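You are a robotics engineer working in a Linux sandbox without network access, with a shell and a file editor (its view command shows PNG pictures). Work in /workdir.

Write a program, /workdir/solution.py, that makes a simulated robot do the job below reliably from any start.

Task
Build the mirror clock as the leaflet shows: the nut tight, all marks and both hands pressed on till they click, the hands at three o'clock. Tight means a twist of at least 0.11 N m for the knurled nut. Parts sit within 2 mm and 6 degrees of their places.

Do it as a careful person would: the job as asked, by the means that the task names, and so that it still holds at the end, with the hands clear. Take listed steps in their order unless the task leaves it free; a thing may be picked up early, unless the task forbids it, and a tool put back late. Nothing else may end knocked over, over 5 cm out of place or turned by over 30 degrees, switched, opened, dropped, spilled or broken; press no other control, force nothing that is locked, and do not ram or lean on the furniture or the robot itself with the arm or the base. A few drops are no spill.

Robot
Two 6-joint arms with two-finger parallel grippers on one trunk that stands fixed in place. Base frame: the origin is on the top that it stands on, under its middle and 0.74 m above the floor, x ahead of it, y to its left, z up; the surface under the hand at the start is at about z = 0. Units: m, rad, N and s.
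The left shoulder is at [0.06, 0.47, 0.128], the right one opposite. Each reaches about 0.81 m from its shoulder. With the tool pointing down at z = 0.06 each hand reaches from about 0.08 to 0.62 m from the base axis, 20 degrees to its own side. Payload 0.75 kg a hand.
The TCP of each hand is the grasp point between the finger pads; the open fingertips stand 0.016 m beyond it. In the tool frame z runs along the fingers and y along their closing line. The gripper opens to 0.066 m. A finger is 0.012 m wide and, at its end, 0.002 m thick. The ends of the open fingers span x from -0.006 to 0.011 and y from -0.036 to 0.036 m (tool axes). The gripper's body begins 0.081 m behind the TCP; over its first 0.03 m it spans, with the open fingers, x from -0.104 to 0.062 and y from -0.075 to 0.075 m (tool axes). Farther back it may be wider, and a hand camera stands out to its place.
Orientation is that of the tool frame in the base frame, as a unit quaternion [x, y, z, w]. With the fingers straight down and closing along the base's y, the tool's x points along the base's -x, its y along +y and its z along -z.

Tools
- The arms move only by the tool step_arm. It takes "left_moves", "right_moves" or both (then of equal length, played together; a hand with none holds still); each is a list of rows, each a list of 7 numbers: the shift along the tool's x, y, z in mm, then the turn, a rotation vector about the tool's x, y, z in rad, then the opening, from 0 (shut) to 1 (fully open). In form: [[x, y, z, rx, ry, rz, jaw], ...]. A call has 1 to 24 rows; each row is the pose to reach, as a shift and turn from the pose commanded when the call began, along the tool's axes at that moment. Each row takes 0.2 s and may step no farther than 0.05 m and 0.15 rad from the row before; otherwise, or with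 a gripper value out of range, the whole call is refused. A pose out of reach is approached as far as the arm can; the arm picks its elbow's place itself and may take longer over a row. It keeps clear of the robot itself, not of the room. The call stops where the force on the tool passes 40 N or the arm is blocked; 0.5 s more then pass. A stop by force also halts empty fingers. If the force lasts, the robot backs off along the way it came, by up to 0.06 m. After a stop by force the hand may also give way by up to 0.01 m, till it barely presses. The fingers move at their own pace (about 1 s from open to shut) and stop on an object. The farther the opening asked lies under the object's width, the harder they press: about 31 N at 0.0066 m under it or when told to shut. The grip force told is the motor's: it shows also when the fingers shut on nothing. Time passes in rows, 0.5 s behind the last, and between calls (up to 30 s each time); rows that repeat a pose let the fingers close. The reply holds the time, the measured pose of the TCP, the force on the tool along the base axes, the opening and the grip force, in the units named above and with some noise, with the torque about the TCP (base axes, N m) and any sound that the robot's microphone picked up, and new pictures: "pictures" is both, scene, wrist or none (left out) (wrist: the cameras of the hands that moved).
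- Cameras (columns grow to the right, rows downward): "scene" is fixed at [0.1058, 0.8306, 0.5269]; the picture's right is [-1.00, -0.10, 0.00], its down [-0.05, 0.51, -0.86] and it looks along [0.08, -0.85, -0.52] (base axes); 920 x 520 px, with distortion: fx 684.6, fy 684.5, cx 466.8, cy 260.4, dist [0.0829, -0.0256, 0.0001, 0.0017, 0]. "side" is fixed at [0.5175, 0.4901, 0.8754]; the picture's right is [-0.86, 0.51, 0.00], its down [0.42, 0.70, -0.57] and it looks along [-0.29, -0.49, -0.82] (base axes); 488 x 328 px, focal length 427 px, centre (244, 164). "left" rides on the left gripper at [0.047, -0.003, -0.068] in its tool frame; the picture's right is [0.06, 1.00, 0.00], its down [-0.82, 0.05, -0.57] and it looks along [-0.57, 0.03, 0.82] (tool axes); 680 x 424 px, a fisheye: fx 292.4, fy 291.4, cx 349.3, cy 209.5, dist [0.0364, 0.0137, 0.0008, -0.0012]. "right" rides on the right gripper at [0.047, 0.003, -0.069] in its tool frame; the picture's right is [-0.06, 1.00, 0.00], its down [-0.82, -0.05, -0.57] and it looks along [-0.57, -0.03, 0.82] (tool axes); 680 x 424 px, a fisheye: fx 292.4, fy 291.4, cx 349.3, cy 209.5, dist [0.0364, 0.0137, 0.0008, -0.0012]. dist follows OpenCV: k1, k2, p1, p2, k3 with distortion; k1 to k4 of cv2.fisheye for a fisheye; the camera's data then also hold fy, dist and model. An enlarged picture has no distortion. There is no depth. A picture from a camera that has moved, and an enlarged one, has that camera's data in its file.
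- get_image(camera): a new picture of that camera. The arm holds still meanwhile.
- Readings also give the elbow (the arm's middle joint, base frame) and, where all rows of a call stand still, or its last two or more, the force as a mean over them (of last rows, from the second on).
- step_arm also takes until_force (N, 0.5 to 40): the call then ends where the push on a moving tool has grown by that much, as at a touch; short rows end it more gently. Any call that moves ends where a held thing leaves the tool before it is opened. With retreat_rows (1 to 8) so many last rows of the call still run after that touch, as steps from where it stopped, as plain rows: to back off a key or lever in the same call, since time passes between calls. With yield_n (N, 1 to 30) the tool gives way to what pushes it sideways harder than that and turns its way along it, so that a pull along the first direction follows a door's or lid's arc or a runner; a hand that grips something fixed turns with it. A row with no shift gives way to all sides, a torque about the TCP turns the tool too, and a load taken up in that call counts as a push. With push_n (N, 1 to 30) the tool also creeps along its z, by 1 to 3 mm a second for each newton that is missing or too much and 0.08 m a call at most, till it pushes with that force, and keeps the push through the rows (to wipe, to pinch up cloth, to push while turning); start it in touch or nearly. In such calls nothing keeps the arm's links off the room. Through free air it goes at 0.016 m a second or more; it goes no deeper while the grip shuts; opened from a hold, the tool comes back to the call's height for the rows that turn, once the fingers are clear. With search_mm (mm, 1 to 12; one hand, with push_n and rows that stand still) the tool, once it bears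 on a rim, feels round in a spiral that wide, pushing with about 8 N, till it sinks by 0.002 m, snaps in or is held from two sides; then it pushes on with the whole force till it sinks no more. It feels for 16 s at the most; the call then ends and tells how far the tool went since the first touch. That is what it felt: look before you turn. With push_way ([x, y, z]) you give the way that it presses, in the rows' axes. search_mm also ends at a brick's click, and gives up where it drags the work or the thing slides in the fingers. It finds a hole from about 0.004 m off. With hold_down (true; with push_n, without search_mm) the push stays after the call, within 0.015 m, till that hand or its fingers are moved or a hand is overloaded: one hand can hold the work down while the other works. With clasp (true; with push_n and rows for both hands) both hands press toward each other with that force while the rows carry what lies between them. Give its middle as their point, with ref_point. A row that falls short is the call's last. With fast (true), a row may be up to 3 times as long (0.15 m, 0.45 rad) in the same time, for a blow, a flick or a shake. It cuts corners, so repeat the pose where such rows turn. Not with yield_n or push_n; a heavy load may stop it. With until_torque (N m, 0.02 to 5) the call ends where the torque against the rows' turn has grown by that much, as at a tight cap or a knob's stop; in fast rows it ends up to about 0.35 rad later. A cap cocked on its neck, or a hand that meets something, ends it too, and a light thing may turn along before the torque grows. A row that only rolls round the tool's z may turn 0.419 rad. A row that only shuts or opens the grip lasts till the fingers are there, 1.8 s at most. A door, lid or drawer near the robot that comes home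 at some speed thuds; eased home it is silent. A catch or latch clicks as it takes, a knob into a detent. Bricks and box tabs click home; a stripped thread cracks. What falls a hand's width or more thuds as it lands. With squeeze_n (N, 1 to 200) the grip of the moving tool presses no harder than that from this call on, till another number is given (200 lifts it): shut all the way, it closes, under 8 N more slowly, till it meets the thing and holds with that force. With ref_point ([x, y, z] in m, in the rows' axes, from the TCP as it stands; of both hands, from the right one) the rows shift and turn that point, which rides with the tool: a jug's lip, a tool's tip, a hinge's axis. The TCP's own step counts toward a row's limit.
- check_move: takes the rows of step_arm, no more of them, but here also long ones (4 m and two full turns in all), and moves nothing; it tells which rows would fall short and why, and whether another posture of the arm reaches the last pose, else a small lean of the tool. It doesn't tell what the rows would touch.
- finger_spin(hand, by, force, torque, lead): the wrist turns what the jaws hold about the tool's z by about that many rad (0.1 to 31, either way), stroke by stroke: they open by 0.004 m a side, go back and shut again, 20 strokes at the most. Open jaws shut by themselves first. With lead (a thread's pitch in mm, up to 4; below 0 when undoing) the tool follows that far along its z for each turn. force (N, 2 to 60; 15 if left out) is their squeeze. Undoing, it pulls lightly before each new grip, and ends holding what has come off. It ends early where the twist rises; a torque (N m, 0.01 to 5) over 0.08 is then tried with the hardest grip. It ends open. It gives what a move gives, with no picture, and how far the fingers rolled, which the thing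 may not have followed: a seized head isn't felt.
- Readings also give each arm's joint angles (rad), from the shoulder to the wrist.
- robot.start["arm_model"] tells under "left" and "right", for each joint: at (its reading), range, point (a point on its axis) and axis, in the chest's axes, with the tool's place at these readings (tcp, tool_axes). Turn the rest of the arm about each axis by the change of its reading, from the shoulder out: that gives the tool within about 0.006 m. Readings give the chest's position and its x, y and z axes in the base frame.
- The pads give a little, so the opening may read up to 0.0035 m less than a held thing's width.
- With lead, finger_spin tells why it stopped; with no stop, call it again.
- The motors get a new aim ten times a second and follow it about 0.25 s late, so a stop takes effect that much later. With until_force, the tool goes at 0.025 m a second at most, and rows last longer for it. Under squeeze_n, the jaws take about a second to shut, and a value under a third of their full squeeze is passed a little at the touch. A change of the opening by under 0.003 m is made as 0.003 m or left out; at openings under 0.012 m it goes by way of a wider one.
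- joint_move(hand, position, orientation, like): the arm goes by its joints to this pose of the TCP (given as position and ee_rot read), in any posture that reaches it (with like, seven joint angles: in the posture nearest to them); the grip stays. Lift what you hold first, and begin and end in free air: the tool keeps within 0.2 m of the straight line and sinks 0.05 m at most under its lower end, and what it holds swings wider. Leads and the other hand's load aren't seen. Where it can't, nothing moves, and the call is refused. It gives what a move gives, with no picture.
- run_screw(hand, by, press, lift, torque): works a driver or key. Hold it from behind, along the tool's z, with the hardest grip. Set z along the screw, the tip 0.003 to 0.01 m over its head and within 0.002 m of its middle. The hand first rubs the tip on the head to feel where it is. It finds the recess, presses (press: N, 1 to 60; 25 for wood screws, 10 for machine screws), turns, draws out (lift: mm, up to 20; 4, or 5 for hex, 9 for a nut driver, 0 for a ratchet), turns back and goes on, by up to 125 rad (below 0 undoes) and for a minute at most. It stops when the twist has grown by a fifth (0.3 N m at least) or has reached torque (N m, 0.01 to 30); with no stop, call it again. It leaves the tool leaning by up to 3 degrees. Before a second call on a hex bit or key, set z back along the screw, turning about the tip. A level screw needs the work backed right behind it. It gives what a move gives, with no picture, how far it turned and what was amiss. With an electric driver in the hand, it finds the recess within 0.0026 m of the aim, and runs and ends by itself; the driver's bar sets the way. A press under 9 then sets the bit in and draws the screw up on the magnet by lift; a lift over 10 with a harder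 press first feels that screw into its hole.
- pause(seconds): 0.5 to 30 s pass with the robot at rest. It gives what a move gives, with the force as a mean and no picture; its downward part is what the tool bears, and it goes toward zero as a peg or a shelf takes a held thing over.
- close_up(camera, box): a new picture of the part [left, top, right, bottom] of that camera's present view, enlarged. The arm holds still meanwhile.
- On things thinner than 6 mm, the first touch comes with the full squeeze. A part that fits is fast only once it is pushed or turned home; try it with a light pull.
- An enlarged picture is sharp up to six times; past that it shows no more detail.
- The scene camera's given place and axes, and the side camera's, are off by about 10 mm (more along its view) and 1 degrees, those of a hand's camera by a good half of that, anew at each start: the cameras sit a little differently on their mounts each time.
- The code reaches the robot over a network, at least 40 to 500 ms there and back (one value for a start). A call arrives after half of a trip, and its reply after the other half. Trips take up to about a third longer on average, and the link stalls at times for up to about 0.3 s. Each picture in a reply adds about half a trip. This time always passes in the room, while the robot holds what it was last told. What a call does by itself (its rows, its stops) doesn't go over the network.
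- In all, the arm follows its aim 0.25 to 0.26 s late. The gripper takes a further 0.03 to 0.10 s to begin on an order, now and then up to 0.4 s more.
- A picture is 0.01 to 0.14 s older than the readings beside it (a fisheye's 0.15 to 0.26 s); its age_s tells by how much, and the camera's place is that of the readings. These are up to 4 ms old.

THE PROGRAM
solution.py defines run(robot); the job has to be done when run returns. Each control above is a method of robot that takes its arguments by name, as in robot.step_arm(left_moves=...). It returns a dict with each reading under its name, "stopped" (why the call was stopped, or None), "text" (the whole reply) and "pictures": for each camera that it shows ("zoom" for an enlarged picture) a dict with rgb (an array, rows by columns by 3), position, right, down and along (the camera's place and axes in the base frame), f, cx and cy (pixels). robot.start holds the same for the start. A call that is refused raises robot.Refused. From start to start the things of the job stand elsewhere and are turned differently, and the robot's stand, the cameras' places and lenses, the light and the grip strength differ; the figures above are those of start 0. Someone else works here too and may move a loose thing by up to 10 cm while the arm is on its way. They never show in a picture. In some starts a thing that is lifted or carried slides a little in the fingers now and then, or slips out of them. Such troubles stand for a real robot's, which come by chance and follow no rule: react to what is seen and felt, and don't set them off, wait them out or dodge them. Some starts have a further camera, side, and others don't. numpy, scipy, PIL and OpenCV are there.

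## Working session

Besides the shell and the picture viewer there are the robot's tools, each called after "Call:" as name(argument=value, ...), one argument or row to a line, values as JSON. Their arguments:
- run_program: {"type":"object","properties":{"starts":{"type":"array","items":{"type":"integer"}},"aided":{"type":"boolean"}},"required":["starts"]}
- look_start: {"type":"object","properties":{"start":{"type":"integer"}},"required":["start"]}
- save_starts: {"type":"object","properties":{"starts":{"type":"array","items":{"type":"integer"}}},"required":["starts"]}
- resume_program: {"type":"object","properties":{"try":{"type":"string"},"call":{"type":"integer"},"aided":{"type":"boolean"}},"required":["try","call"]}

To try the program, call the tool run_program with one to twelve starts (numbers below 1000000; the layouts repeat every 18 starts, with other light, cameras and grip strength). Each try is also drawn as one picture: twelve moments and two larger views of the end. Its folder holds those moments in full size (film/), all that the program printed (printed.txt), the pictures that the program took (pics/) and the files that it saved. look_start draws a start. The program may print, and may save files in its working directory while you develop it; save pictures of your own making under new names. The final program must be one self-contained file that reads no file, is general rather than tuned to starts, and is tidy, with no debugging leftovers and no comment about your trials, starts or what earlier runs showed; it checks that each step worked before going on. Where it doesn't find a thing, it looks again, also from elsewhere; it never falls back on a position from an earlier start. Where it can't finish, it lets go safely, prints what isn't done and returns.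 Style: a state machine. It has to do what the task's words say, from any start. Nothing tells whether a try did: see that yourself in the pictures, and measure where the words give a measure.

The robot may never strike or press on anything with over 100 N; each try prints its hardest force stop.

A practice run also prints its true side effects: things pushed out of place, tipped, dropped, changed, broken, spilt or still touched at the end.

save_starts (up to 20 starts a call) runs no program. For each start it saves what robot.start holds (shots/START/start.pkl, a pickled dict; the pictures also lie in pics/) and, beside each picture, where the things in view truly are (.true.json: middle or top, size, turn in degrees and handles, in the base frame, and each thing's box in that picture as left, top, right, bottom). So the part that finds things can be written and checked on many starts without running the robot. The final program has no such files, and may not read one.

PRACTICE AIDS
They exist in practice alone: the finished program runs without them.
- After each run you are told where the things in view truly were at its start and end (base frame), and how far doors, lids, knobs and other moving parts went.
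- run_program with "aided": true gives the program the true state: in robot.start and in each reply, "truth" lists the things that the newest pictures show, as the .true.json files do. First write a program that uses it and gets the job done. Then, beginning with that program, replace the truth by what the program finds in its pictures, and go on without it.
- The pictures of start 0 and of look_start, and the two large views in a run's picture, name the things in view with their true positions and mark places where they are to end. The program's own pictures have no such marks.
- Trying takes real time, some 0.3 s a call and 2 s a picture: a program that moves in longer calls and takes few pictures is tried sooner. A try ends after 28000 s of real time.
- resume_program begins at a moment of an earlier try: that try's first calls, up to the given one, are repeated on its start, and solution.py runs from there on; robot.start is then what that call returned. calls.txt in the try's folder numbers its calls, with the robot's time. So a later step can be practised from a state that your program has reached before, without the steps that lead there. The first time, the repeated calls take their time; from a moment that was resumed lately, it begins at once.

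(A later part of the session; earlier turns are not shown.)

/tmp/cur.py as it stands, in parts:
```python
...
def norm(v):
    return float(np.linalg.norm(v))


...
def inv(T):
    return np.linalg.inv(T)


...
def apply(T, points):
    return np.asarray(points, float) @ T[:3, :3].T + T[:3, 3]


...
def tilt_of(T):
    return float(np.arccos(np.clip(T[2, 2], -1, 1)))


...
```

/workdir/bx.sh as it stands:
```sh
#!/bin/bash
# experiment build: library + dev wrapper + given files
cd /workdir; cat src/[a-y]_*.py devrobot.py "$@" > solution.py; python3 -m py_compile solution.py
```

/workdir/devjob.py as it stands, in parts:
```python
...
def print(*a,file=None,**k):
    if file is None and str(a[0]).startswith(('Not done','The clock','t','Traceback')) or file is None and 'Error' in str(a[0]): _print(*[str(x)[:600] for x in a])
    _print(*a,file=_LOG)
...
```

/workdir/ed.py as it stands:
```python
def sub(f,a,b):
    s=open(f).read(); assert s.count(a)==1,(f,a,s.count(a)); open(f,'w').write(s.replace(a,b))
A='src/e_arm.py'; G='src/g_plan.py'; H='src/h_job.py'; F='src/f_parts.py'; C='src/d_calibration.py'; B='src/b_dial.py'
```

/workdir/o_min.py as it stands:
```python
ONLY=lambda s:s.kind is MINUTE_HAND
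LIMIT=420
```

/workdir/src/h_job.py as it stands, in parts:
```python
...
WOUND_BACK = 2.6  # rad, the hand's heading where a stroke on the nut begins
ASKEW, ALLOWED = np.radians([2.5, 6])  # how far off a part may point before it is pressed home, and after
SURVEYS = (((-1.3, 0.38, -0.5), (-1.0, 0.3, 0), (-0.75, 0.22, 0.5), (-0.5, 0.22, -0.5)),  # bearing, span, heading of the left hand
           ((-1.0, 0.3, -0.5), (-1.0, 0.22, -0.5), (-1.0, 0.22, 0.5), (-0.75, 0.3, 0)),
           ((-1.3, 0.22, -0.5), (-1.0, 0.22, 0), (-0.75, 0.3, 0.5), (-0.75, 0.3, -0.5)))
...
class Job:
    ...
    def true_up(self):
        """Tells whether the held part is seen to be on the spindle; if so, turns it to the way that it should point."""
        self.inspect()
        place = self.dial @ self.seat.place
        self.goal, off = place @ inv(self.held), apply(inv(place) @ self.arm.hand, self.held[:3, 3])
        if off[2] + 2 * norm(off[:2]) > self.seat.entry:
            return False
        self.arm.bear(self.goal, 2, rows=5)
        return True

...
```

```bash
cd /workdir && for f in runs/0[12]*_start*/log.txt runs/03*_start*/log.txt; do s=$(echo $f | sed 's/.*start\([0-9]*\).*/\1/'); awk -v f=$f -v s=$s '/^== carry . (minute|hour) hand/{k=$4; c=1} /^held/&&c{print s%18, f, k, $0; c=0}' $f; done | awk '{y=$NF; sub("y","",y); if (y>120||y<-120) print}' | cut -c1-160
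```

```text
3 runs/013_start21/log.txt minute held [-0.5, -0.0, -6.4] t0.9 y179.3
4 runs/013_start22/log.txt minute held [-0.7, -0.6, -6.2] t2.9 y-1.7
1 runs/016_start19/log.txt hour held [-0.8, 0.3, -5.9] t0.9 y-0.1
6 runs/016_start24/log.txt hour held [-1.6, 0.5, -5.2] t11.8 y-0.9
7 runs/016_start25/log.txt minute held [1.5, 0.2, -5.9] t5.5 y-0.1
8 runs/016_start26/log.txt minute held [0.6, -0.1, -4.0] t10.3 y-1.6
16 runs/016_start34/log.txt minute held [1.8, 0.1, -5.8] t0.2 y179.2
16 runs/016_start34/log.txt minute held [2.3, 0.1, -5.4] t3.9 y179.3
1 runs/017_start19/log.txt hour held [0.5, 0.6, -4.3] t0.6 y-0.1
5 runs/017_start23/log.txt hour held [-2.4, 0.3, -2.2] t0.2 y-0.5
6 runs/017_start24/log.txt hour held [-1.5, 0.5, -4.1] t11.7 y-1.7
13 runs/017_start31/log.txt hour held [-2.8, 0.5, -2.9] t17.0 y-1.0
13 runs/017_start31/log.txt minute held [2.5, 0.3, -5.5] t1.1 y-0.6
14 runs/017_start32/log.txt hour held [-0.3, 0.4, -3.5] t0.3 y-0.1
16 runs/017_start34/log.txt minute held [-0.4, 0.1, -4.3] t1.5 y178.8
16 runs/017_start34/log.txt minute held [-0.1, 0.1, -3.7] t5.3 y178.7
4 runs/018_start22/log.txt hour held [1.2, 0.1, -2.5] t16.0 y89.7
5 runs/018_start23/log.txt hour held [-1.0, 0.5, -5.0] t0.4 y90.2
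6 runs/018_start24/log.txt hour held [2.7, 0.5, -1.5] t17.2 y88.9
8 runs/018_start26/log.txt hour held [-2.0, -0.1, -4.5] t0.7 y89.9
10 runs/018_start28/log.txt hour held [0.2, 0.1, -4.0] t2.2 y90.0
11 runs/018_start29/log.txt hour held [-3.4, 0.1, -4.9] t17.0 y90.1
12 runs/018_start30/log.txt minute held [0.4, 0.2, -8.1] t5.1 y91.2
14 runs/018_start32/log.txt hour held [-0.9, 0.4, -4.8] t0.3 y90.1
14 runs/018_start32/log.txt minute held [-1.7, 0.0, -8.1] t13.4 y90.9
14 runs/018_start32/log.txt minute held [-0.0, 0.4, -6.0] t3.7 y90.2
14 runs/018_start32/log.txt minute held [0.7, 0.6, -6.5] t2.6 y90.3
14 runs/018_start32/log.txt minute held [0.7, 0.5, -7.9] t1.9 y90.6
1 runs/019_start37/log.txt minute held [-0.7, -0.0, -4.6] t4.3 y179.0
2 runs/019_start38/log.txt hour held [-0.8, 0.3, -4.0] t1.0 y-0.3
2 runs/019_start38/log.txt minute held [0.3, 0.4, -5.6] t1.0 y-0.2
3 runs/019_start39/log.txt minute held [0.0, 0.1, -6.8] t4.7 y179.5
5 runs/019_start41/log.txt hour held [-0.1, 0.8, -4.5] t1.1 y2.0
5 runs/019_start41/log.txt minute held [1.3, -0.1, -3.1] t14.2 y179.3
7 runs/019_start43/log.txt hour held [-2.3, 0.3, -4.8] t0.5 y-0.7
8 runs/019_start44/log.txt hour held [0.2, -0.1, -4.0] t0.8 y-1.8
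8 runs/019_start44/log.txt minute held [-0.9, 0.2, -5.2] t10.5 y-0.4
9 runs/019_start45/log.txt minute held [1.9, -0.1, -6.9] t11.8 y179.5
10 runs/019_start46/log.txt hour held [2.6, 0.1, -4.1] t0.7 y-0.5
10 runs/019_start46/log.txt minute held [-0.5, 0.0, -3.4] t4.4 y3.7
11 runs/019_start47/log.txt hour held [1.1, 0.1, -3.6] t0.3 y-1.1
11 runs/019_start47/log.txt minute held [0.4, 0.1, -4.3] t1.4 y-0.6
12 runs/020_start12/log.txt minute held [0.6, -0.1, -5.3] t0.8 y2.3
14 runs/020_start14/log.txt hour held [-0.2, 0.3, -4.3] t0.5 y2.1
17 runs/020_start17/log.txt hour held [0.1, 0.5, -3.8] t1.2 y-0.4
17 runs/020_start17/log.txt minute held [0.3, -0.0, -6.7] t4.9 y178.8
6 runs/020_start42/log.txt hour held [-0.3, 0.6, -2.9] t11.4 y-1.4
11 runs/021_start11/log.txt hour held [-1.6, 0.4, -4.8] t3.2 y178.8
11 runs/021_start11/log.txt minute held [1.7, 0.1, -5.3] t1.1 y-0.6
12 runs/021_start12/log.txt hour held [1.7, 0.4, -4.2] t1.3 y-0.3
12 runs/021_start12/log.txt minute held [0.6, -0.0, -3.4] t1.0 y-0.8
13 runs/021_start13/log.txt hour held [1.7, 0.2, -2.7] t17.2 y-0.3
15 runs/021_start15/log.txt hour held [1.5, 0.2, -1.4] t0.3 y-0.3
15 runs/021_start15/log.txt minute held [1.2, -0.2, -6.2] t0.5 y179.3
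16 runs/021_start16/log.txt hour held [0.8, 0.2, -2.1] t6.1 y-1.4
16 runs/021_start16/log.txt minute held [1.2, 0.2, -6.2] t1.2 y179.8
17 runs/021_start17/log.txt minute held [-0.4, -0.1, -5.7] t6.6 y178.2
2 runs/021_start20/log.txt hour held [-1.4, 0.3, -2.7] t0.8 y-1.2
4 runs/021_start4/log.txt minute held [1.4, 0.3, -3.7] t0.9 y-0.6
12 runs/023_start48/log.txt hour held [0.8, -0.0, -3.7] t0.2 y-1.1
12 runs/023_start48/log.txt minute held [-0.2, -0.1, -5.5] t5.3 y-1.0
15 runs/023_start51/log.txt hour held [0.7, 0.5, -1.5] t0.3 y-1.3
16 runs/023_start52/log.txt hour held [0.6, -0.0, -5.1] t5.8 y-1.7
17 runs/023_start53/log.txt minute held [-0.6, -0.1, -4.9] t1.1 y178.7
0 runs/023_start54/log.txt hour held [-0.3, 0.0, -4.6] t5.6 y156.1
0 runs/023_start54/log.txt hour held [-1.3, 0.2, -2.8] t2.8 y178.7
2 runs/023_start56/log.txt hour held [-0.5, 0.2, -4.5] t0.7 y-1.7
2 runs/023_start56/log.txt minute held [-0.3, 0.4, -3.1] t1.1 y-1.5
3 runs/023_start57/log.txt minute held [-0.1, 0.3, -8.6] t0.3 y178.4
4 runs/023_start58/log.txt hour held [-1.6, 0.2, -5.2] t11.4 y-0.9
4 runs/023_start58/log.txt minute held [0.6, 0.2, -5.0] t0.9 y-0.3
5 runs/023_start59/log.txt hour held [0.7, 0.2, -4.1] t0.7 y-0.7
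5 runs/023_start59/log.txt minute held [1.5, 0.2, -5.0] t13.6 y179.6
12 runs/025_start12/log.txt hour held [2.8, 0.3, -2.9] t0.4 y-0.3
6 runs/025_start42/log.txt hour held [-1.3, 0.4, -3.0] t11.9 y-1.8
10 runs/025_start46/log.txt hour held [2.7, 0.1, -3.1] t0.3 y-0.3
10 runs/025_start46/log.txt minute held [0.8, -0.2, -6.0] t1.4 y-0.8
1 runs/025_start55/log.txt minute held [1.5, 0.4, -5.6] t1.0 y-0.2
10 runs/025_start64/log.txt hour held [-1.0, 0.4, -2.6] t0.7 y-0.2
12 runs/026_start12/log.txt hour held [2.0, 0.3, -2.8] t0.8 y-0.3
12 runs/026_start12/log.txt minute held [0.1, -0.4, -4.9] t3.9 y-0.1
4 runs/026_start40/log.txt minute held [0.7, 0.5, -3.7] t0.8 y-0.3
4 runs/026_start40/log.txt minute held [-1.5, 0.1, -4.9] t1.7 y-0.5
4 runs/026_start40/log.txt minute held [0.7, -0.1, -3.1] t3.3 y-1.2
5 runs/026_start41/log.txt hour held [0.5, 0.7, -5.0] t0.3 y3.0
6 runs/026_start42/log.txt hour held [-1.1, 0.5, -2.9] t11.8 y-1.5
6 runs/026_start42/log.txt minute held [-2.9, 0.0, -5.7] t13.5 y4.7
6 runs/026_start42/log.txt minute held [-0.4, 0.2, -5.6] t2.5 y-0.6
7 runs/026_start43/log.txt hour held [-2.0, 0.3, -3.5] t1.0 y-0.4
7 runs/026_start43/log.txt minute held [1.2, -0.1, -4.8] t1.8 y-1.2
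10 runs/026_start46/log.txt hour held [2.5, 0.1, -3.2] t0.5 y-0.9
10 runs/026_start46/log.txt minute held [-0.1, 0.2, -6.1] t1.0 y-0.5
13 runs/026_start49/log.txt minute held [1.8, 0.4, -3.7] t1.2 y-0.0
10 runs/026_start64/log.txt hour held [-0.6, 0.4, -2.1] t1.1 y-1.1
10 runs/026_start64/log.txt minute held [2.5, 0.6, -5.7] t0.7 y-1.3
13 runs/027_start49/log.txt hour held [-2.0, 0.4, -5.0] t17.2 y-0.5
13 runs/027_start49/log.txt minute held [1.0, 0.4, -4.5] t1.1 y-1.6
13 runs/027_start49/log.txt minute held [0.3, 0.1, -3.1] t1.5 y-0.8
14 runs/027_start50/log.txt minute held [-0.0, 0.2, -4.1] t10.7 y-0.8
16 runs/027_start52/log.txt hour held [1.1, -0.1, -3.0] t0.3 y-0.1
16 runs/027_start52/log.txt minute held [0.6, -0.4, -5.7] t2.5 y-0.6
1 runs/027_start55/log.txt minute held [1.0, 0.2, -5.3] t0.9 y-0.3
4 runs/027_start58/log.txt hour held [-4.1, 0.1, -3.8] t12.1 y-1.8
4 runs/027_start58/log.txt hour held [-0.8, 0.1, -4.1] t16.7 y3.3
7 runs/028_start61/log.txt hour held [-4.8, 0.3, -5.5] t0.3 y26.0
10 runs/028_start64/log.txt hour held [1.2, 0.5, -5.3] t0.2 y2.9
11 runs/028_start65/log.txt hour held [-1.9, 0.1, -3.4] t4.0 y173.0
11 runs/028_start65/log.txt hour held [1.0, 0.2, -4.0] t0.3 y-0.2
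13 runs/028_start67/log.txt minute held [1.1, 0.1, -4.2] t1.1 y-1.0
0 runs/038_start72/log.txt minute held [0.9, 0.1, -4.8] t1.3 y-0.2
1 runs/038_start73/log.txt minute held [0.6, -0.1, -4.1] t3.0 y-0.6
1 runs/038_start73/log.txt minute held [1.2, -0.1, -5.1] t4.1 y-0.1
2 runs/038_start74/log.txt minute held [-1.3, -0.0, -3.1] t0.9 y-1.6
3 runs/038_start75/log.txt minute held [2.0, 0.3, -3.6] t1.2 y-0.5
4 runs/038_start76/log.txt minute held [1.2, 0.0, -1.6] t3.8 y5.1
4 runs/038_start76/log.txt minute held [0.8, -0.5, -5.1] t4.9 y-0.6
5 runs/038_start77/log.txt minute held [-1.2, -0.3, -6.6] t10.6 y-0.2
5 runs/038_start77/log.txt minute held [-3.0, -0.1, -3.7] t17.9 y5.4
8 runs/038_start80/log.txt minute held [-0.2, 0.6, -4.1] t10.8 y-0.3
9 runs/038_start81/log.txt minute held [-1.5, -0.1, -3.3] t15.4 y-1.3
9 runs/038_start81/log.txt minute held [-2.2, 0.0, -4.9] t11.6 y-0.4
9 runs/038_start81/log.txt minute held [-1.0, -0.3, 0.7] t17.1 y18.3
```

```bash
cd /workdir && cat > my/skew_stats.py <<'E'
import re,glob
rows=[]
for f in sorted(glob.glob('runs/02[3-9]_start*/log.txt')+glob.glob('runs/03[0-7]_start*/log.txt')):
    kind=None;seq=[];state=None
    for l in open(f):
        m=re.match(r'== (\w+) . (hour|minute)?',l)
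        if m:
            state=m[1]
            k=m[2]
            if k!=kind:
                if seq: rows.append((f,kind,seq))
                kind=k;seq=[]
            if kind and state in('press','insert'): seq.append(state[0].upper())
        m=re.match(r'seated \[.*, (.*)\] t.* y(.*)',l)
        if m and kind and state=='check': seq.append(f'{m[2]}')
    if seq: rows.append((f,kind,seq))
for k in ('minute','hour'):
    print(k,' | '.join(' '.join(r[2]) for r in rows if r[1]==k))
E
python3 my/skew_stats.py; grep -n "def tilt_of" -A3 src/a_geometry.py
```

```text
minute I 0.3 | I 0.4 | I -0.2 | I -0.3 | I 0.2 | I 0.3 | I 0.7 | I -0.6 P 0.8 | I 0.1 | I 0.5 | I 0.2 | I -0.1 | I P P P P P P P P P | I P P P P P P P P P | I P P P P P P P P P | I P P P P | I P P P P P P P P P | I P P P | I 8.8 I -0.4 P 1.5 | I -3.1 I 21.6 I -3.2 I -0.1 | I -0.4 | I 6.4 I 17.5 I 2.1 P 3.3 | I 0.2 | I -1.5 P -1.0 | I -0.1 | I -0.3 | I -4.5 I -2.0 P -1.8 | I -1.6 P 1.3 | I -0.2 | I -1.6 P 0.9 | I -0.2 P -1.5 | I -1.7 P 0.6 | I 0.1 P -2.0 | I 1.6 P 2.5 | I -2.3 P -0.6 | I -1.5 P -0.4
hour I -0.1 P -0.2 | I 0.4 P 0.2 | I 0.4 P 0.2 | I 0.2 P 0.1 | I -0.1 | I 0.7 P 0.5 | I -0.3 | I 0.2 | I 0.1 | I 0.7 | I 0.0 | I -1.0 P -0.9 | I -0.1 | I -0.4 P -0.4 | I 0.2 P -0.1 | I 0.0 P -0.2 | I 0.4 | I -0.2 | I 0.2 | I -0.1 | I 0.4 | I -0.3 P -0.6 | I 0.3 | I -0.2 P -0.3 | I 0.5 P 0.4 | I -0.4 | I -0.1 P -0.1 | I 0.3 P 0.1 | I 0.0 P 0.2 | I 0.1 | I 1.8 | I 0.1 | I -8.2 I 8.7 I 2.2 P 1.9 | I -0.6 P -0.4 | I -0.1 P 0.0 | I -1.7 P -1.6 | I -0.5 P -0.1 | I 0.6 P 0.6
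95:def tilt_of(T):
96-    return float(np.arccos(np.clip(T[2, 2], -1, 1)))
97-
98-
```

```bash
cd /workdir && python3 - <<'E'
from ed import *
sub(H,"""        self.goal, off = place @ inv(self.held), apply(inv(place) @ self.arm.hand, self.held[:3, 3])
        if off[2] + 2 * norm(off[:2]) > self.seat.entry:
            return False
""","""        self.goal, part = place @ inv(self.held), inv(place) @ self.arm.hand @ self.held
        if part[2, 3] + 2 * norm(part[:2, 3]) > self.seat.entry or tilt_of(part) > COCKED:
            return False
""")
sub(H,"""before it is pressed home, and after
""","""before it is pressed home, and after
COCKED = np.radians(8)  # a part that leans more than this is not on the spindle
""")
E
./bx.sh devjob.py o_min.py && echo built
```

```text
built
```

Call:
run_program(
  starts=[78,6,24,42,60,96,114,132],
)

```text
start 78: the program ran to its end; ended at 218 s after 169 calls; force stops 0; side effects: none; picture: runs/039_start78/film.png
truly, at the start (base frame, m): centre rosette middle [0.368, 0.317, 0.005], turned -2.0 degrees; yellow round mark middle [0.272, -0.292, 0.016], turned -73.0 degrees; green round mark middle [0.29, -0.343, 0.016], turned 90.0 degrees; red diamond mark middle [0.335, -0.262, 0.016], turned -24.0 degrees; green round mark middle [0.193, -0.239, 0.016], turned 61.0 degrees; yellow round mark middle [0.203, -0.372, 0.016], turned 21.0 degrees; red diamond mark middle [0.199, -0.314, 0.016], turned 66.0 degrees; yellow round mark middle [0.272, 0.112, 0.016], turned 29.0 degrees; green round mark middle [0.27, 0.17, 0.016], turned 46.0 degrees; red diamond mark middle [0.27, 0.23, 0.016], turned 63.0 degrees; green round mark middle [0.186, 0.342, 0.008], turned 118.0 degrees; yellow round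 mark middle [0.041, 0.123, 0.008], turned 36.0 degrees; red diamond mark middle [0.204, 0.149, 0.016], turned 91.0 degrees; knurled nut middle [0.335, -0.33, 0.013], turned -90.0 degrees; hour hand middle [0.378, 0.137, 0.013], turned 6.0 degrees; minute hand middle [0.41, -0.257, 0.015], turned 126.0 degrees
truly, at the end (base frame, m): centre rosette middle [0.368, 0.317, 0.005], turned -2.0 degrees; yellow round mark middle [0.272, -0.292, 0.016], turned -73.0 degrees; green round mark middle [0.29, -0.343, 0.016], turned 90.0 degrees; red diamond mark middle [0.335, -0.262, 0.016], turned -24.0 degrees; green round mark middle [0.193, -0.239, 0.016], turned 61.0 degrees; yellow round mark middle [0.203, -0.372, 0.016], turned 21.0 degrees; red diamond mark middle [0.199, -0.314, 0.016], turned 66.0 degrees; yellow round mark middle [0.272, 0.112, 0.016], turned 29.0 degrees; green round mark middle [0.27, 0.17, 0.016], turned 46.0 degrees; red diamond mark middle [0.27, 0.23, 0.016], turned 63.0 degrees; green round mark middle [0.186, 0.342, 0.008], turned 118.0 degrees; yellow round mark middle [0.041, 0.123, 0.008], turned 36.0 degrees; red diamond mark middle [0.204, 0.149, 0.016], turned 91.0 degrees; knurled nut middle [0.335, -0.33, 0.012], turned -90.0 degrees; hour hand middle [0.378, 0.137, 0.013], turned 6.0 degrees; minute hand middle [0.342, -0.062, 0.073], turned -91.0 degrees
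The clock is built.
t218 calls 169 pics 42

start 6: the program ran to its end; ended at 142 s after 95 calls; force stops 0; side effects: none; picture: runs/039_start6/film.png
truly, at the start (base frame, m): centre rosette middle [0.368, 0.317, 0.005], turned -2.0 degrees; yellow round mark middle [0.272, -0.292, 0.016], turned -73.0 degrees; green round mark middle [0.29, -0.343, 0.016], turned 90.0 degrees; red diamond mark middle [0.335, -0.262, 0.016], turned -25.0 degrees; green round mark middle [0.193, -0.239, 0.016], turned 61.0 degrees; yellow round mark middle [0.203, -0.372, 0.016], turned 21.0 degrees; red diamond mark middle [0.199, -0.314, 0.016], turned 66.0 degrees; yellow round mark middle [0.272, 0.112, 0.016], turned 29.0 degrees; green round mark middle [0.27, 0.17, 0.016], turned 46.0 degrees; red diamond mark middle [0.27, 0.23, 0.016], turned 63.0 degrees; green round mark middle [0.186, 0.342, 0.008], turned 118.0 degrees; yellow round mark middle [0.041, 0.123, 0.008], turned 36.0 degrees; red diamond mark middle [0.204, 0.149, 0.016], turned 91.0 degrees; knurled nut middle [0.335, -0.33, 0.013], turned -90.0 degrees; hour hand middle [0.378, 0.136, 0.013], turned 6.0 degrees; minute hand middle [0.41, -0.257, 0.015], turned 126.0 degrees
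truly, at the end (base frame, m): centre rosette middle [0.368, 0.317, 0.005], turned -2.0 degrees; yellow round mark middle [0.272, -0.292, 0.016], turned -73.0 degrees; green round mark middle [0.29, -0.343, 0.016], turned 90.0 degrees; red diamond mark middle [0.335, -0.262, 0.016], turned -25.0 degrees; green round mark middle [0.193, -0.239, 0.016], turned 61.0 degrees; yellow round mark middle [0.203, -0.372, 0.016], turned 21.0 degrees; red diamond mark middle [0.199, -0.314, 0.016], turned 66.0 degrees; yellow round mark middle [0.272, 0.112, 0.016], turned 29.0 degrees; green round mark middle [0.27, 0.17, 0.016], turned 46.0 degrees; red diamond mark middle [0.27, 0.23, 0.016], turned 63.0 degrees; green round mark middle [0.186, 0.342, 0.008], turned 118.0 degrees; yellow round mark middle [0.041, 0.123, 0.008], turned 36.0 degrees; red diamond mark middle [0.204, 0.149, 0.016], turned 91.0 degrees; knurled nut middle [0.335, -0.33, 0.013], turned -90.0 degrees; hour hand middle [0.378, 0.136, 0.013], turned 6.0 degrees; minute hand middle [0.344, -0.06, 0.073], turned -90.0 degrees
The clock is built.
t142 calls 95 pics 28

start 24: the program ran to its end; ended at 225 s after 169 calls; force stops 0; side effects: none; picture: runs/039_start24/film.png
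truly, at the start (base frame, m): centre rosette middle [0.368, 0.317, 0.005], turned -2.0 degrees; yellow round mark middle [0.272, -0.292, 0.016], turned -73.0 degrees; green round mark middle [0.29, -0.343, 0.016], turned 90.0 degrees; red diamond mark middle [0.335, -0.262, 0.016], turned -24.0 degrees; green round mark middle [0.193, -0.239, 0.016], turned 61.0 degrees; yellow round mark middle [0.203, -0.372, 0.016], turned 21.0 degrees; red diamond mark middle [0.199, -0.314, 0.016], turned 66.0 degrees; yellow round mark middle [0.272, 0.112, 0.016], turned 29.0 degrees; green round mark middle [0.27, 0.17, 0.016], turned 46.0 degrees; red diamond mark middle [0.27, 0.23, 0.016], turned 63.0 degrees; green round mark middle [0.186, 0.342, 0.008], turned 118.0 degrees; yellow round mark middle [0.041, 0.123, 0.008], turned 36.0 degrees; red diamond mark middle [0.204, 0.149, 0.016], turned 91.0 degrees; knurled nut middle [0.335, -0.33, 0.013], turned -90.0 degrees; hour hand middle [0.378, 0.137, 0.013], turned 6.0 degrees; minute hand middle [0.41, -0.257, 0.015], turned 126.0 degrees
truly, at the end (base frame, m): centre rosette middle [0.368, 0.317, 0.005], turned -2.0 degrees; yellow round mark middle [0.272, -0.292, 0.016], turned -73.0 degrees; green round mark middle [0.29, -0.343, 0.016], turned 90.0 degrees; red diamond mark middle [0.335, -0.262, 0.016], turned -24.0 degrees; green round mark middle [0.193, -0.239, 0.016], turned 61.0 degrees; yellow round mark middle [0.203, -0.372, 0.016], turned 21.0 degrees; red diamond mark middle [0.199, -0.314, 0.016], turned 66.0 degrees; yellow round mark middle [0.272, 0.112, 0.016], turned 29.0 degrees; green round mark middle [0.27, 0.17, 0.016], turned 46.0 degrees; red diamond mark middle [0.27, 0.23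, 0.016], turned 63.0 degrees; green round mark middle [0.186, 0.342, 0.008], turned 118.0 degrees; yellow round mark middle [0.041, 0.123, 0.008], turned 36.0 degrees; red diamond mark middle [0.204, 0.149, 0.016], turned 91.0 degrees; knurled nut middle [0.335, -0.33, 0.013], turned -90.0 degrees; hour hand middle [0.378, 0.137, 0.013], turned 6.0 degrees; minute hand middle [0.344, -0.06, 0.073], turned -90.0 degrees
The clock is built.
t225 calls 169 pics 44

start 42: the program ran to its end; ended at 187 s after 124 calls; force stops 0; side effects: none; picture: runs/039_start42/film.png
truly, at the start (base frame, m): centre rosette middle [0.368, 0.317, 0.005], turned -2.0 degrees; yellow round mark middle [0.272, -0.292, 0.016], turned -73.0 degrees; green round mark middle [0.29, -0.343, 0.016], turned 90.0 degrees; red diamond mark middle [0.335, -0.262, 0.016], turned -25.0 degrees; green round mark middle [0.193, -0.239, 0.016], turned 61.0 degrees; yellow round mark middle [0.203, -0.372, 0.016], turned 21.0 degrees; red diamond mark middle [0.199, -0.314, 0.016], turned 66.0 degrees; yellow round mark middle [0.272, 0.112, 0.016], turned 29.0 degrees; green round mark middle [0.27, 0.17, 0.016], turned 46.0 degrees; red diamond mark middle [0.27, 0.23, 0.016], turned 63.0 degrees; green round mark middle [0.186, 0.342, 0.008], turned 118.0 degrees; yellow round mark middle [0.041, 0.123, 0.008], turned 36.0 degrees; red diamond mark middle [0.204, 0.149, 0.016], turned 91.0 degrees; knurled nut middle [0.335, -0.33, 0.013], turned -90.0 degrees; hour hand middle [0.378, 0.136, 0.013], turned 6.0 degrees; minute hand middle [0.41, -0.257, 0.015], turned 126.0 degrees
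truly, at the end (base frame, m): centre rosette middle [0.368, 0.317, 0.005], turned -2.0 degrees; yellow round mark middle [0.272, -0.292, 0.016], turned -73.0 degrees; green round mark middle [0.29, -0.343, 0.016], turned 90.0 degrees; red diamond mark middle [0.335, -0.262, 0.016], turned -24.0 degrees; green round mark middle [0.193, -0.239, 0.016], turned 61.0 degrees; yellow round mark middle [0.203, -0.372, 0.016], turned 21.0 degrees; red diamond mark middle [0.199, -0.314, 0.016], turned 66.0 degrees; yellow round mark middle [0.272, 0.112, 0.016], turned 29.0 degrees; green round mark middle [0.27, 0.17, 0.016], turned 46.0 degrees; red diamond mark middle [0.27, 0.23, 0.016], turned 63.0 degrees; green round mark middle [0.186, 0.342, 0.008], turned 118.0 degrees; yellow round mark middle [0.041, 0.123, 0.008], turned 36.0 degrees; red diamond mark middle [0.204, 0.149, 0.016], turned 91.0 degrees; knurled nut middle [0.335, -0.33, 0.012], turned -90.0 degrees; hour hand middle [0.378, 0.136, 0.013], turned 6.0 degrees; minute hand middle [0.343, -0.062, 0.073], turned -91.0 degrees
The clock is built.
t187 calls 124 pics 36

start 60: the program ran to its end; ended at 424 s after 266 calls; force stops 0; side effects: none; picture: runs/039_start60/film.png
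truly, at the start (base frame, m): centre rosette middle [0.368, 0.317, 0.005], turned -2.0 degrees; yellow round mark middle [0.272, -0.292, 0.016], turned -73.0 degrees; green round mark middle [0.29, -0.343, 0.016], turned 90.0 degrees; red diamond mark middle [0.335, -0.262, 0.016], turned -25.0 degrees; green round mark middle [0.193, -0.239, 0.016], turned 61.0 degrees; yellow round mark middle [0.203, -0.372, 0.016], turned 21.0 degrees; red diamond mark middle [0.199, -0.314, 0.016], turned 66.0 degrees; yellow round mark middle [0.272, 0.112, 0.016], turned 29.0 degrees; green round mark middle [0.27, 0.17, 0.016], turned 46.0 degrees; red diamond mark middle [0.27, 0.23, 0.016], turned 63.0 degrees; green round mark middle [0.186, 0.342, 0.008], turned 118.0 degrees; yellow round mark middle [0.041, 0.123, 0.008], turned 36.0 degrees; red diamond mark middle [0.204, 0.149, 0.016], turned 91.0 degrees; knurled nut middle [0.335, -0.33, 0.013], turned -90.0 degrees; hour hand middle [0.378, 0.136, 0.013], turned 6.0 degrees; minute hand middle [0.41, -0.257, 0.015], turned 126.0 degrees
truly, at the end (base frame, m): centre rosette middle [0.368, 0.317, 0.005], turned -2.0 degrees; yellow round mark middle [0.272, -0.292, 0.016], turned -73.0 degrees; green round mark middle [0.29, -0.343, 0.016], turned 90.0 degrees; red diamond mark middle [0.335, -0.262, 0.016], turned -25.0 degrees; green round mark middle [0.193, -0.239, 0.016], turned 61.0 degrees; yellow round mark middle [0.203, -0.372, 0.016], turned 21.0 degrees; red diamond mark middle [0.199, -0.314, 0.016], turned 66.0 degrees; yellow round mark middle [0.272, 0.112, 0.016], turned 29.0 degrees; green round mark middle [0.27, 0.17, 0.016], turned 46.0 degrees; red diamond mark middle [0.27, 0.23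, 0.016], turned 63.0 degrees; green round mark middle [0.186, 0.342, 0.008], turned 118.0 degrees; yellow round mark middle [0.041, 0.123, 0.008], turned 36.0 degrees; red diamond mark middle [0.204, 0.149, 0.016], turned 91.0 degrees; knurled nut middle [0.335, -0.33, 0.013], turned -90.0 degrees; hour hand middle [0.378, 0.136, 0.013], turned 6.0 degrees; minute hand middle [0.391, -0.174, 0.015], turned 176.0 degrees

start 96: the program ran to its end; ended at 218 s after 151 calls; force stops 0; side effects: none; picture: runs/039_start96/film.png
truly, at the start (base frame, m): centre rosette middle [0.368, 0.317, 0.005], turned -2.0 degrees; yellow round mark middle [0.272, -0.292, 0.016], turned -73.0 degrees; green round mark middle [0.29, -0.343, 0.016], turned 90.0 degrees; red diamond mark middle [0.335, -0.262, 0.016], turned -25.0 degrees; green round mark middle [0.193, -0.239, 0.016], turned 61.0 degrees; yellow round mark middle [0.203, -0.372, 0.016], turned 21.0 degrees; red diamond mark middle [0.199, -0.314, 0.016], turned 66.0 degrees; yellow round mark middle [0.272, 0.112, 0.016], turned 29.0 degrees; green round mark middle [0.27, 0.17, 0.016], turned 46.0 degrees; red diamond mark middle [0.27, 0.23, 0.016], turned 63.0 degrees; green round mark middle [0.186, 0.342, 0.008], turned 118.0 degrees; yellow round mark middle [0.041, 0.123, 0.008], turned 36.0 degrees; red diamond mark middle [0.204, 0.149, 0.016], turned 91.0 degrees; knurled nut middle [0.335, -0.33, 0.013], turned -90.0 degrees; hour hand middle [0.378, 0.136, 0.013], turned 6.0 degrees; minute hand middle [0.41, -0.257, 0.015], turned 126.0 degrees
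truly, at the end (base frame, m): centre rosette middle [0.368, 0.317, 0.005], turned -2.0 degrees; yellow round mark middle [0.272, -0.292, 0.016], turned -73.0 degrees; green round mark middle [0.29, -0.343, 0.016], turned 90.0 degrees; red diamond mark middle [0.335, -0.262, 0.016], turned -25.0 degrees; green round mark middle [0.193, -0.239, 0.016], turned 61.0 degrees; yellow round mark middle [0.203, -0.372, 0.016], turned 21.0 degrees; red diamond mark middle [0.199, -0.314, 0.016], turned 66.0 degrees; yellow round mark middle [0.272, 0.112, 0.016], turned 29.0 degrees; green round mark middle [0.27, 0.17, 0.016], turned 46.0 degrees; red diamond mark middle [0.27, 0.23, 0.016], turned 63.0 degrees; green round mark middle [0.186, 0.342, 0.008], turned 118.0 degrees; yellow round mark middle [0.041, 0.123, 0.008], turned 36.0 degrees; red diamond mark middle [0.204, 0.149, 0.016], turned 91.0 degrees; knurled nut middle [0.335, -0.33, 0.013], turned -90.0 degrees; hour hand middle [0.378, 0.136, 0.013], turned 6.0 degrees; minute hand middle [0.343, -0.062, 0.073], turned -90.0 degrees
The clock is built.
t218 calls 151 pics 38

start 114: the program ran to its end; ended at 215 s after 150 calls; force stops 0; side effects: none; picture: runs/039_start114/film.png
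truly, at the start (base frame, m): centre rosette middle [0.368, 0.317, 0.005], turned -2.0 degrees; yellow round mark middle [0.272, -0.292, 0.016], turned -73.0 degrees; green round mark middle [0.29, -0.343, 0.016], turned 90.0 degrees; red diamond mark middle [0.335, -0.262, 0.016], turned -25.0 degrees; green round mark middle [0.193, -0.239, 0.016], turned 61.0 degrees; yellow round mark middle [0.203, -0.372, 0.016], turned 21.0 degrees; red diamond mark middle [0.199, -0.314, 0.016], turned 66.0 degrees; yellow round mark middle [0.272, 0.112, 0.016], turned 29.0 degrees; green round mark middle [0.27, 0.17, 0.016], turned 46.0 degrees; red diamond mark middle [0.27, 0.23, 0.016], turned 63.0 degrees; green round mark middle [0.186, 0.342, 0.008], turned 118.0 degrees; yellow round mark middle [0.041, 0.123, 0.008], turned 36.0 degrees; red diamond mark middle [0.204, 0.149, 0.016], turned 91.0 degrees; knurled nut middle [0.335, -0.33, 0.013], turned -90.0 degrees; hour hand middle [0.378, 0.136, 0.013], turned 6.0 degrees; minute hand middle [0.41, -0.257, 0.015], turned 126.0 degrees
truly, at the end (base frame, m): centre rosette middle [0.368, 0.317, 0.005], turned -2.0 degrees; yellow round mark middle [0.272, -0.292, 0.016], turned -73.0 degrees; green round mark middle [0.29, -0.343, 0.016], turned 90.0 degrees; red diamond mark middle [0.335, -0.262, 0.016], turned -25.0 degrees; green round mark middle [0.193, -0.239, 0.016], turned 61.0 degrees; yellow round mark middle [0.203, -0.372, 0.016], turned 21.0 degrees; red diamond mark middle [0.199, -0.314, 0.016], turned 66.0 degrees; yellow round mark middle [0.272, 0.112, 0.016], turned 29.0 degrees; green round mark middle [0.27, 0.17, 0.016], turned 46.0 degrees; red diamond mark middle [0.27, 0.23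, 0.016], turned 63.0 degrees; green round mark middle [0.186, 0.342, 0.008], turned 118.0 degrees; yellow round mark middle [0.041, 0.123, 0.008], turned 36.0 degrees; red diamond mark middle [0.204, 0.149, 0.016], turned 91.0 degrees; knurled nut middle [0.335, -0.33, 0.013], turned -90.0 degrees; hour hand middle [0.378, 0.136, 0.013], turned 6.0 degrees; minute hand middle [0.343, -0.06, 0.073], turned -90.0 degrees
The clock is built.
t215 calls 150 pics 40

start 132: the program ran to its end; ended at 187 s after 126 calls; force stops 0; side effects: none; picture: runs/039_start132/film.png
truly, at the start (base frame, m): centre rosette middle [0.368, 0.317, 0.005], turned -2.0 degrees; yellow round mark middle [0.272, -0.292, 0.016], turned -73.0 degrees; green round mark middle [0.29, -0.343, 0.016], turned 90.0 degrees; red diamond mark middle [0.335, -0.262, 0.016], turned -24.0 degrees; green round mark middle [0.193, -0.239, 0.016], turned 61.0 degrees; yellow round mark middle [0.203, -0.372, 0.016], turned 21.0 degrees; red diamond mark middle [0.199, -0.314, 0.016], turned 66.0 degrees; yellow round mark middle [0.272, 0.112, 0.016], turned 29.0 degrees; green round mark middle [0.27, 0.17, 0.016], turned 46.0 degrees; red diamond mark middle [0.27, 0.23, 0.016], turned 63.0 degrees; green round mark middle [0.186, 0.342, 0.008], turned 118.0 degrees; yellow round mark middle [0.041, 0.123, 0.008], turned 36.0 degrees; red diamond mark middle [0.204, 0.149, 0.016], turned 91.0 degrees; knurled nut middle [0.335, -0.33, 0.013], turned -90.0 degrees; hour hand middle [0.378, 0.137, 0.013], turned 6.0 degrees; minute hand middle [0.41, -0.257, 0.015], turned 126.0 degrees
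truly, at the end (base frame, m): centre rosette middle [0.368, 0.317, 0.005], turned -2.0 degrees; yellow round mark middle [0.272, -0.292, 0.016], turned -73.0 degrees; green round mark middle [0.29, -0.343, 0.016], turned 90.0 degrees; red diamond mark middle [0.335, -0.262, 0.016], turned -24.0 degrees; green round mark middle [0.193, -0.239, 0.016], turned 61.0 degrees; yellow round mark middle [0.203, -0.372, 0.016], turned 21.0 degrees; red diamond mark middle [0.199, -0.314, 0.016], turned 66.0 degrees; yellow round mark middle [0.272, 0.112, 0.016], turned 29.0 degrees; green round mark middle [0.27, 0.17, 0.016], turned 46.0 degrees; red diamond mark middle [0.27, 0.23, 0.016], turned 63.0 degrees; green round mark middle [0.186, 0.342, 0.008], turned 118.0 degrees; yellow round mark middle [0.041, 0.123, 0.008], turned 36.0 degrees; red diamond mark middle [0.204, 0.149, 0.016], turned 91.0 degrees; knurled nut middle [0.335, -0.33, 0.013], turned -90.0 degrees; hour hand middle [0.378, 0.137, 0.013], turned 6.0 degrees; minute hand middle [0.344, -0.059, 0.073], turned -89.0 degrees
The clock is built.
t187 calls 126 pics 30
```

```bash
cd /workdir && grep -v '^  \[' runs/039_start60/log.txt | cut -c1-180 | awk '/== pick/{f=1} f' | head -130
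```

```text
== pick r minute hand t96 call62 w241
  grasp r c14.0 [443.8, -233.7, 14.7] t11.5 y35.9 head0.07 w0.0165 held [-1.3, 0.0, -3.4] t11.8 y180.0
measure minute hand s0.03 [442.7, -234.7, 10.4] t0.4 y-143.9 guess-off [0.9, 0.2, -0.7, 0.0, -0.0, 3.7]
== look r minute hand t100 call66 w251 at [414.2, -255.1, 17.8]
glance  things 16
recognise minute hand s0.04 [387.1, -275.4, -0.4] t0.0 y35.6
glance g1[287,-342] y1[398,-167] y2[338,-329] things 17
recognise minute hand s0.04 [398.9, -283.8, 35.9] t0.0 y36.1
glance y1[395,-171] things 16
glance r1[336,-258] g1[190,-233] y1[394,-169] things 16
== choose r minute hand t121 call80 w304
  no grasp
  grasp r c96.9 [362.3, -167.5, 11.0] t0.0 y0.0 head-0.79 w0.0165 held [0.0, 0.0, -3.5] t0.0 y0.0
== look r minute hand t121 call80 w304 at [398.3, -167.5, 14.0]
glance y1[395,-174] things 16
recognise minute hand s0.36 [384.9, -206.6, 34.8] t0.0 y83.4
recognise minute hand s0.37 [384.8, -206.5, 34.9] t0.0 y83.4
glance r1[332,-261] g1[286,-347] y2[272,-297] y1[392,-189] things 16
recognise minute hand s0.34 [397.9, -211.6, -0.7] t0.0 y88.1
recognise minute hand s0.34 [395.0, -205.8, 7.3] t0.0 y88.3
== choose r minute hand t132 call88 w338
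  no grasp
  grasp r c96.9 [359.4, -173.6, 11.0] t0.0 y0.0 head-0.78 w0.0165 held [0.0, 0.0, -3.5] t0.0 y0.0
== look r minute hand t132 call88 w338 at [395.3, -173.6, 14.0]
glance y1[395,-173] things 16
recognise minute hand s0.37 [393.7, -208.8, 8.0] t0.0 y86.8
recognise minute hand s0.39 [393.9, -208.7, 7.8] t0.0 y86.9
glance r1[332,-260] g1[286,-346] y2[273,-297] y1[392,-188] things 16
recognise minute hand s0.34 [395.1, -205.8, 7.1] t0.0 y87.8
recognise minute hand s0.34 [395.1, -205.8, 7.1] t0.0 y87.8
== choose r minute hand t147 call96 w378
  no grasp
  grasp r c8.1 [167.7, -368.1, 11.9] t22.9 y0.0 head-0.76 w0.0165 held [2.5, 0.0, -3.8] t22.9 y0.0
== look r minute hand t147 call97 w382 at [204.6, -368.1, 14.0]
glance r1[348,-253] r1[209,-310] g1[300,-340] y1[397,-170] y2[341,-328] y2[281,-285] y2[209,-369] things 16
recognise yellow mark s0.98 [206.9, -369.4, 10.2] t0.1 y-0.7
== choose r minute hand t154 call102 w398
  no grasp
  grasp r c3.7 [245.1, -284.6, 11.0] t0.0 y0.0 head-0.79 w0.0165 held [0.0, 0.0, -3.5] t0.0 y0.0
== look r minute hand t154 call102 w398 at [281.1, -284.6, 14.0]
glance r1[343,-257] g1[196,-232] g1[297,-342] y1[395,-172] y2[337,-335] y2[278,-289] things 16
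recognise yellow mark s0.97 [276.1, -290.0, 10.6] t0.2 y0.1
== choose r minute hand t159 call106 w412
  no grasp
  grasp r c72.6 [300.7, -334.8, 11.0] t0.0 y0.0 head-0.51 w0.0165 held [0.0, 0.0, -3.5] t0.0 y0.0
== look r minute hand t159 call106 w412 at [336.7, -334.8, 14.0]
glance r1[348,-259] g1[295,-339] y2[341,-327] y2[276,-285] w1[380,44] things 17
recognise nut s0.85 [339.4, -327.7, 10.9] t0.4 y-0.9
== choose r minute hand t163 call110 w424
  grasp l c16.2 [12.2, 129.8, 11.9] t22.9 y0.0 head1.71 w0.0165 held [2.5, 0.0, -3.8] t22.9 y0.0
  no grasp
== look l minute hand t168 call112 w431 at [49.0, 129.8, 14.0]
glance r1[217,151] y2[46,127] w1[362,-56] things 18
recognise yellow mark s0.98 [46.4, 126.1, 2.3] t0.2 y1.4
== choose l minute hand t173 call116 w446
  grasp l c15.5 [243.3, 115.0, 11.0] t0.0 y0.0 head1.09 w0.0165 held [0.0, 0.0, -3.5] t0.0 y0.0
  grasp r c83.6 [244.1, 115.0, 12.8] t34.4 y0.0 head-1.27 w0.0165 held [-3.7, 0.0, -3.9] t34.4 y0.0
== look l minute hand t173 call116 w446 at [279.2, 115.0, 14.0]
glance y2[277,112] things 18
recognise yellow mark s0.98 [276.7, 114.4, 9.2] t0.0 y-0.4
== choose l minute hand t178 call120 w460
== survey l minute hand t178 call120 w460
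glance r1[208,149] r1[277,232] o1[370,317] g1[277,171] g1[192,343] y2[278,112] things 6
glance r1[209,148] r1[277,231] o1[370,317] g1[278,170] g1[192,345] y2[279,110] y2[48,128] things 7
glance r1[278,231] r1[209,148] o1[370,317] g1[276,170] g1[192,344] y2[279,110] y2[48,128] w1[381,136] things 8
glance r1[275,231] o1[367,308] g1[275,169] g1[193,344] y2[276,111] y2[49,128] w1[382,139] things 8
glance r1[340,-262] r1[201,-314] g1[195,-237] g1[293,-343] y2[278,119] y2[48,119] y2[276,-292] y2[338,-328] things 14
glance r1[202,-313] g1[196,-235] g1[294,-342] y2[275,-291] y2[337,-329] y2[206,-372] things 15
glance r1[341,-259] r1[203,-312] g1[294,-342] g1[197,-234] y1[393,-182] y2[339,-328] y2[277,-289] y2[207,-371] things 16
glance r1[340,-259] r1[199,-312] g1[293,-342] g1[194,-234] y1[394,-178] y2[338,-327] y2[275,-289] y2[204,-371] things 16
== choose r minute hand t212 call145 w534
  no grasp
  grasp r c96.9 [357.7, -178.5, 11.0] t0.0 y0.0 head-0.78 w0.0165 held [0.0, 0.0, -3.5] t0.0 y0.0
== look r minute hand t212 call145 w534 at [393.7, -178.5, 14.0]
glance y1[395,-173] things 16
recognise minute hand s0.37 [394.7, -201.7, -0.4] t0.0 y83.2
recognise minute hand s0.36 [394.2, -203.3, 1.1] t0.1 y83.4
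glance r1[334,-261] y3[259,158] y2[267,-294] y1[399,-170] things 17
recognise minute hand s0.80 [398.3, -136.8, 10.7] t0.1 y-93.9
== pick r minute hand t224 call153 w564
  grasp r c92.8 [398.3, -136.8, 14.2] t0.1 y-93.9 head-2.42 w0.0165 held [-0.0, 0.0, -3.5] t0.1 y0.0
measure minute hand s0.00 [398.3, -136.8, 10.7] t0.1 y-93.9 guess-off [0.0, 0.0, -0.0, 0.0, -0.0, -0.0]
== look r minute hand t235 call158 w600 at [395.8, -172.7, 17.1]
glance y1[395,-174] things 17
recognise minute hand s0.37 [383.8, -206.4, 35.4] t0.0 y83.2
recognise minute hand s0.37 [383.9, -206.4, 34.9] t0.0 y83.2
recognise minute hand s0.32 [394.6, -204.5, 7.9] t0.0 y87.3
glance r1[334,-262] y3[260,153] y2[267,-293] y1[399,-171] things 17
recognise minute hand s0.82 [398.3, -136.9, 10.8] t0.1 y-93.9
== pick r minute hand t249 call166 w653
  grasp r c92.6 [398.3, -136.9, 14.3] t0.1 y-93.9 head-2.42 w0.0165 held [-0.0, 0.0, -3.5] t0.1 y-0.0
measure minute hand s0.00 [398.3, -136.9, 10.8] t0.1 y-93.9 guess-off [0.0, 0.0, 0.0, 0.0, -0.0, -0.0]
== look r minute hand t259 call171 w680 at [395.8, -172.8, 17.2]
glance y1[395,-173] things 17
recognise minute hand s0.32 [392.2, -135.2, 32.8] t0.1 y-94.6
recognise minute hand s0.38 [384.0, -206.8, 35.3] t0.0 y83.3
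recognise minute hand s0.35 [395.3, -197.8, -0.4] t0.0 y83.5
glance r1[334,-262] y2[268,-294] y1[399,-171] things 17
recognise minute hand s0.84 [398.1, -136.8, 10.2] t0.1 y-93.9
== pick r minute hand t274 call179 w724
  grasp r c93.7 [398.1, -136.9, 13.7] t0.0 y-93.9 head-2.42 w0.0165 held [-0.0, 0.0, -3.5] t0.1 y0.0
measure minute hand s0.00 [398.1, -136.8, 10.2] t0.1 y-93.9 guess-off [0.0, 0.0, 0.0, 0.0, 0.0, -0.0]
== look r minute hand t284 call184 w749 at [395.6, -172.7, 16.6]
glance y1[395,-173] things 17
recognise minute hand s0.37 [383.5, -206.6, 35.8] t0.0 y83.0
recognise minute hand s0.37 [383.7, -206.4, 35.3] t0.0 y83.0
recognise minute hand s0.40 [397.9, -197.9, -0.2] t0.0 y88.5
glance r1[334,-261] y3[260,155] y2[267,-293] y1[399,-170] things 17
recognise minute hand s0.83 [398.3, -136.8, 10.9] t0.1 y-94.0
== pick r minute hand t299 call192 w790
  grasp r c92.4 [398.3, -136.8, 14.4] t0.1 y-94.0 head-2.42 w0.0165 held [-0.0, -0.0, -3.5] t0.1 y0.0
measure minute hand s0.00 [398.3, -136.8, 10.9] t0.1 y-94.0 guess-off [0.0, 0.0, 0.0, -0.0, 0.0, 0.0]
== look r minute hand t309 call197 w814 at [395.9, -172.7, 17.3]
glance y1[395,-174] things 17
recognise minute hand s0.38 [384.1, -206.7, 34.5] t0.0 y83.2
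recognise minute hand s0.38 [384.1, -206.7, 34.5] t0.0 y83.3
recognise minute hand s0.38 [393.0, -203.3, 4.8] t43.7 y91.4
glance r1[333,-262] g1[287,-347] y2[272,-296] y1[392,-188] things 17
recognise minute hand s0.34 [397.7, -211.7, -0.4] t0.0 y87.6
recognise minute hand s0.34 [395.0, -206.2, 7.1] t0.0 y87.8
recognise minute hand s0.34 [395.0, -206.3, 7.0] t0.0 y87.8
== choose r minute hand t324 call205 w858
  grasp l c17.1 [223.5, 152.5, 11.5] t17.2 y0.0 head1.10 w0.0165 held [1.9, 0.0, -3.6] t17.2 y0.0
  no grasp
== look l minute hand t332 call206 w872 at [260.3, 152.5, 14.0]
glance r1[207,149] g1[276,172] y2[278,111] things 17
glance r1[279,236] r1[209,153] o1[362,305] g1[190,337] g1[278,173] y2[280,114] w1[378,137] things 17
glance r1[207,151] g1[275,172] y2[278,113] y2[50,129] w1[382,138] things 16
glance r1[276,234] r1[208,151] g1[277,173] y2[278,112] w1[380,138] things 16
== choose l minute hand t352 call220 w926
```

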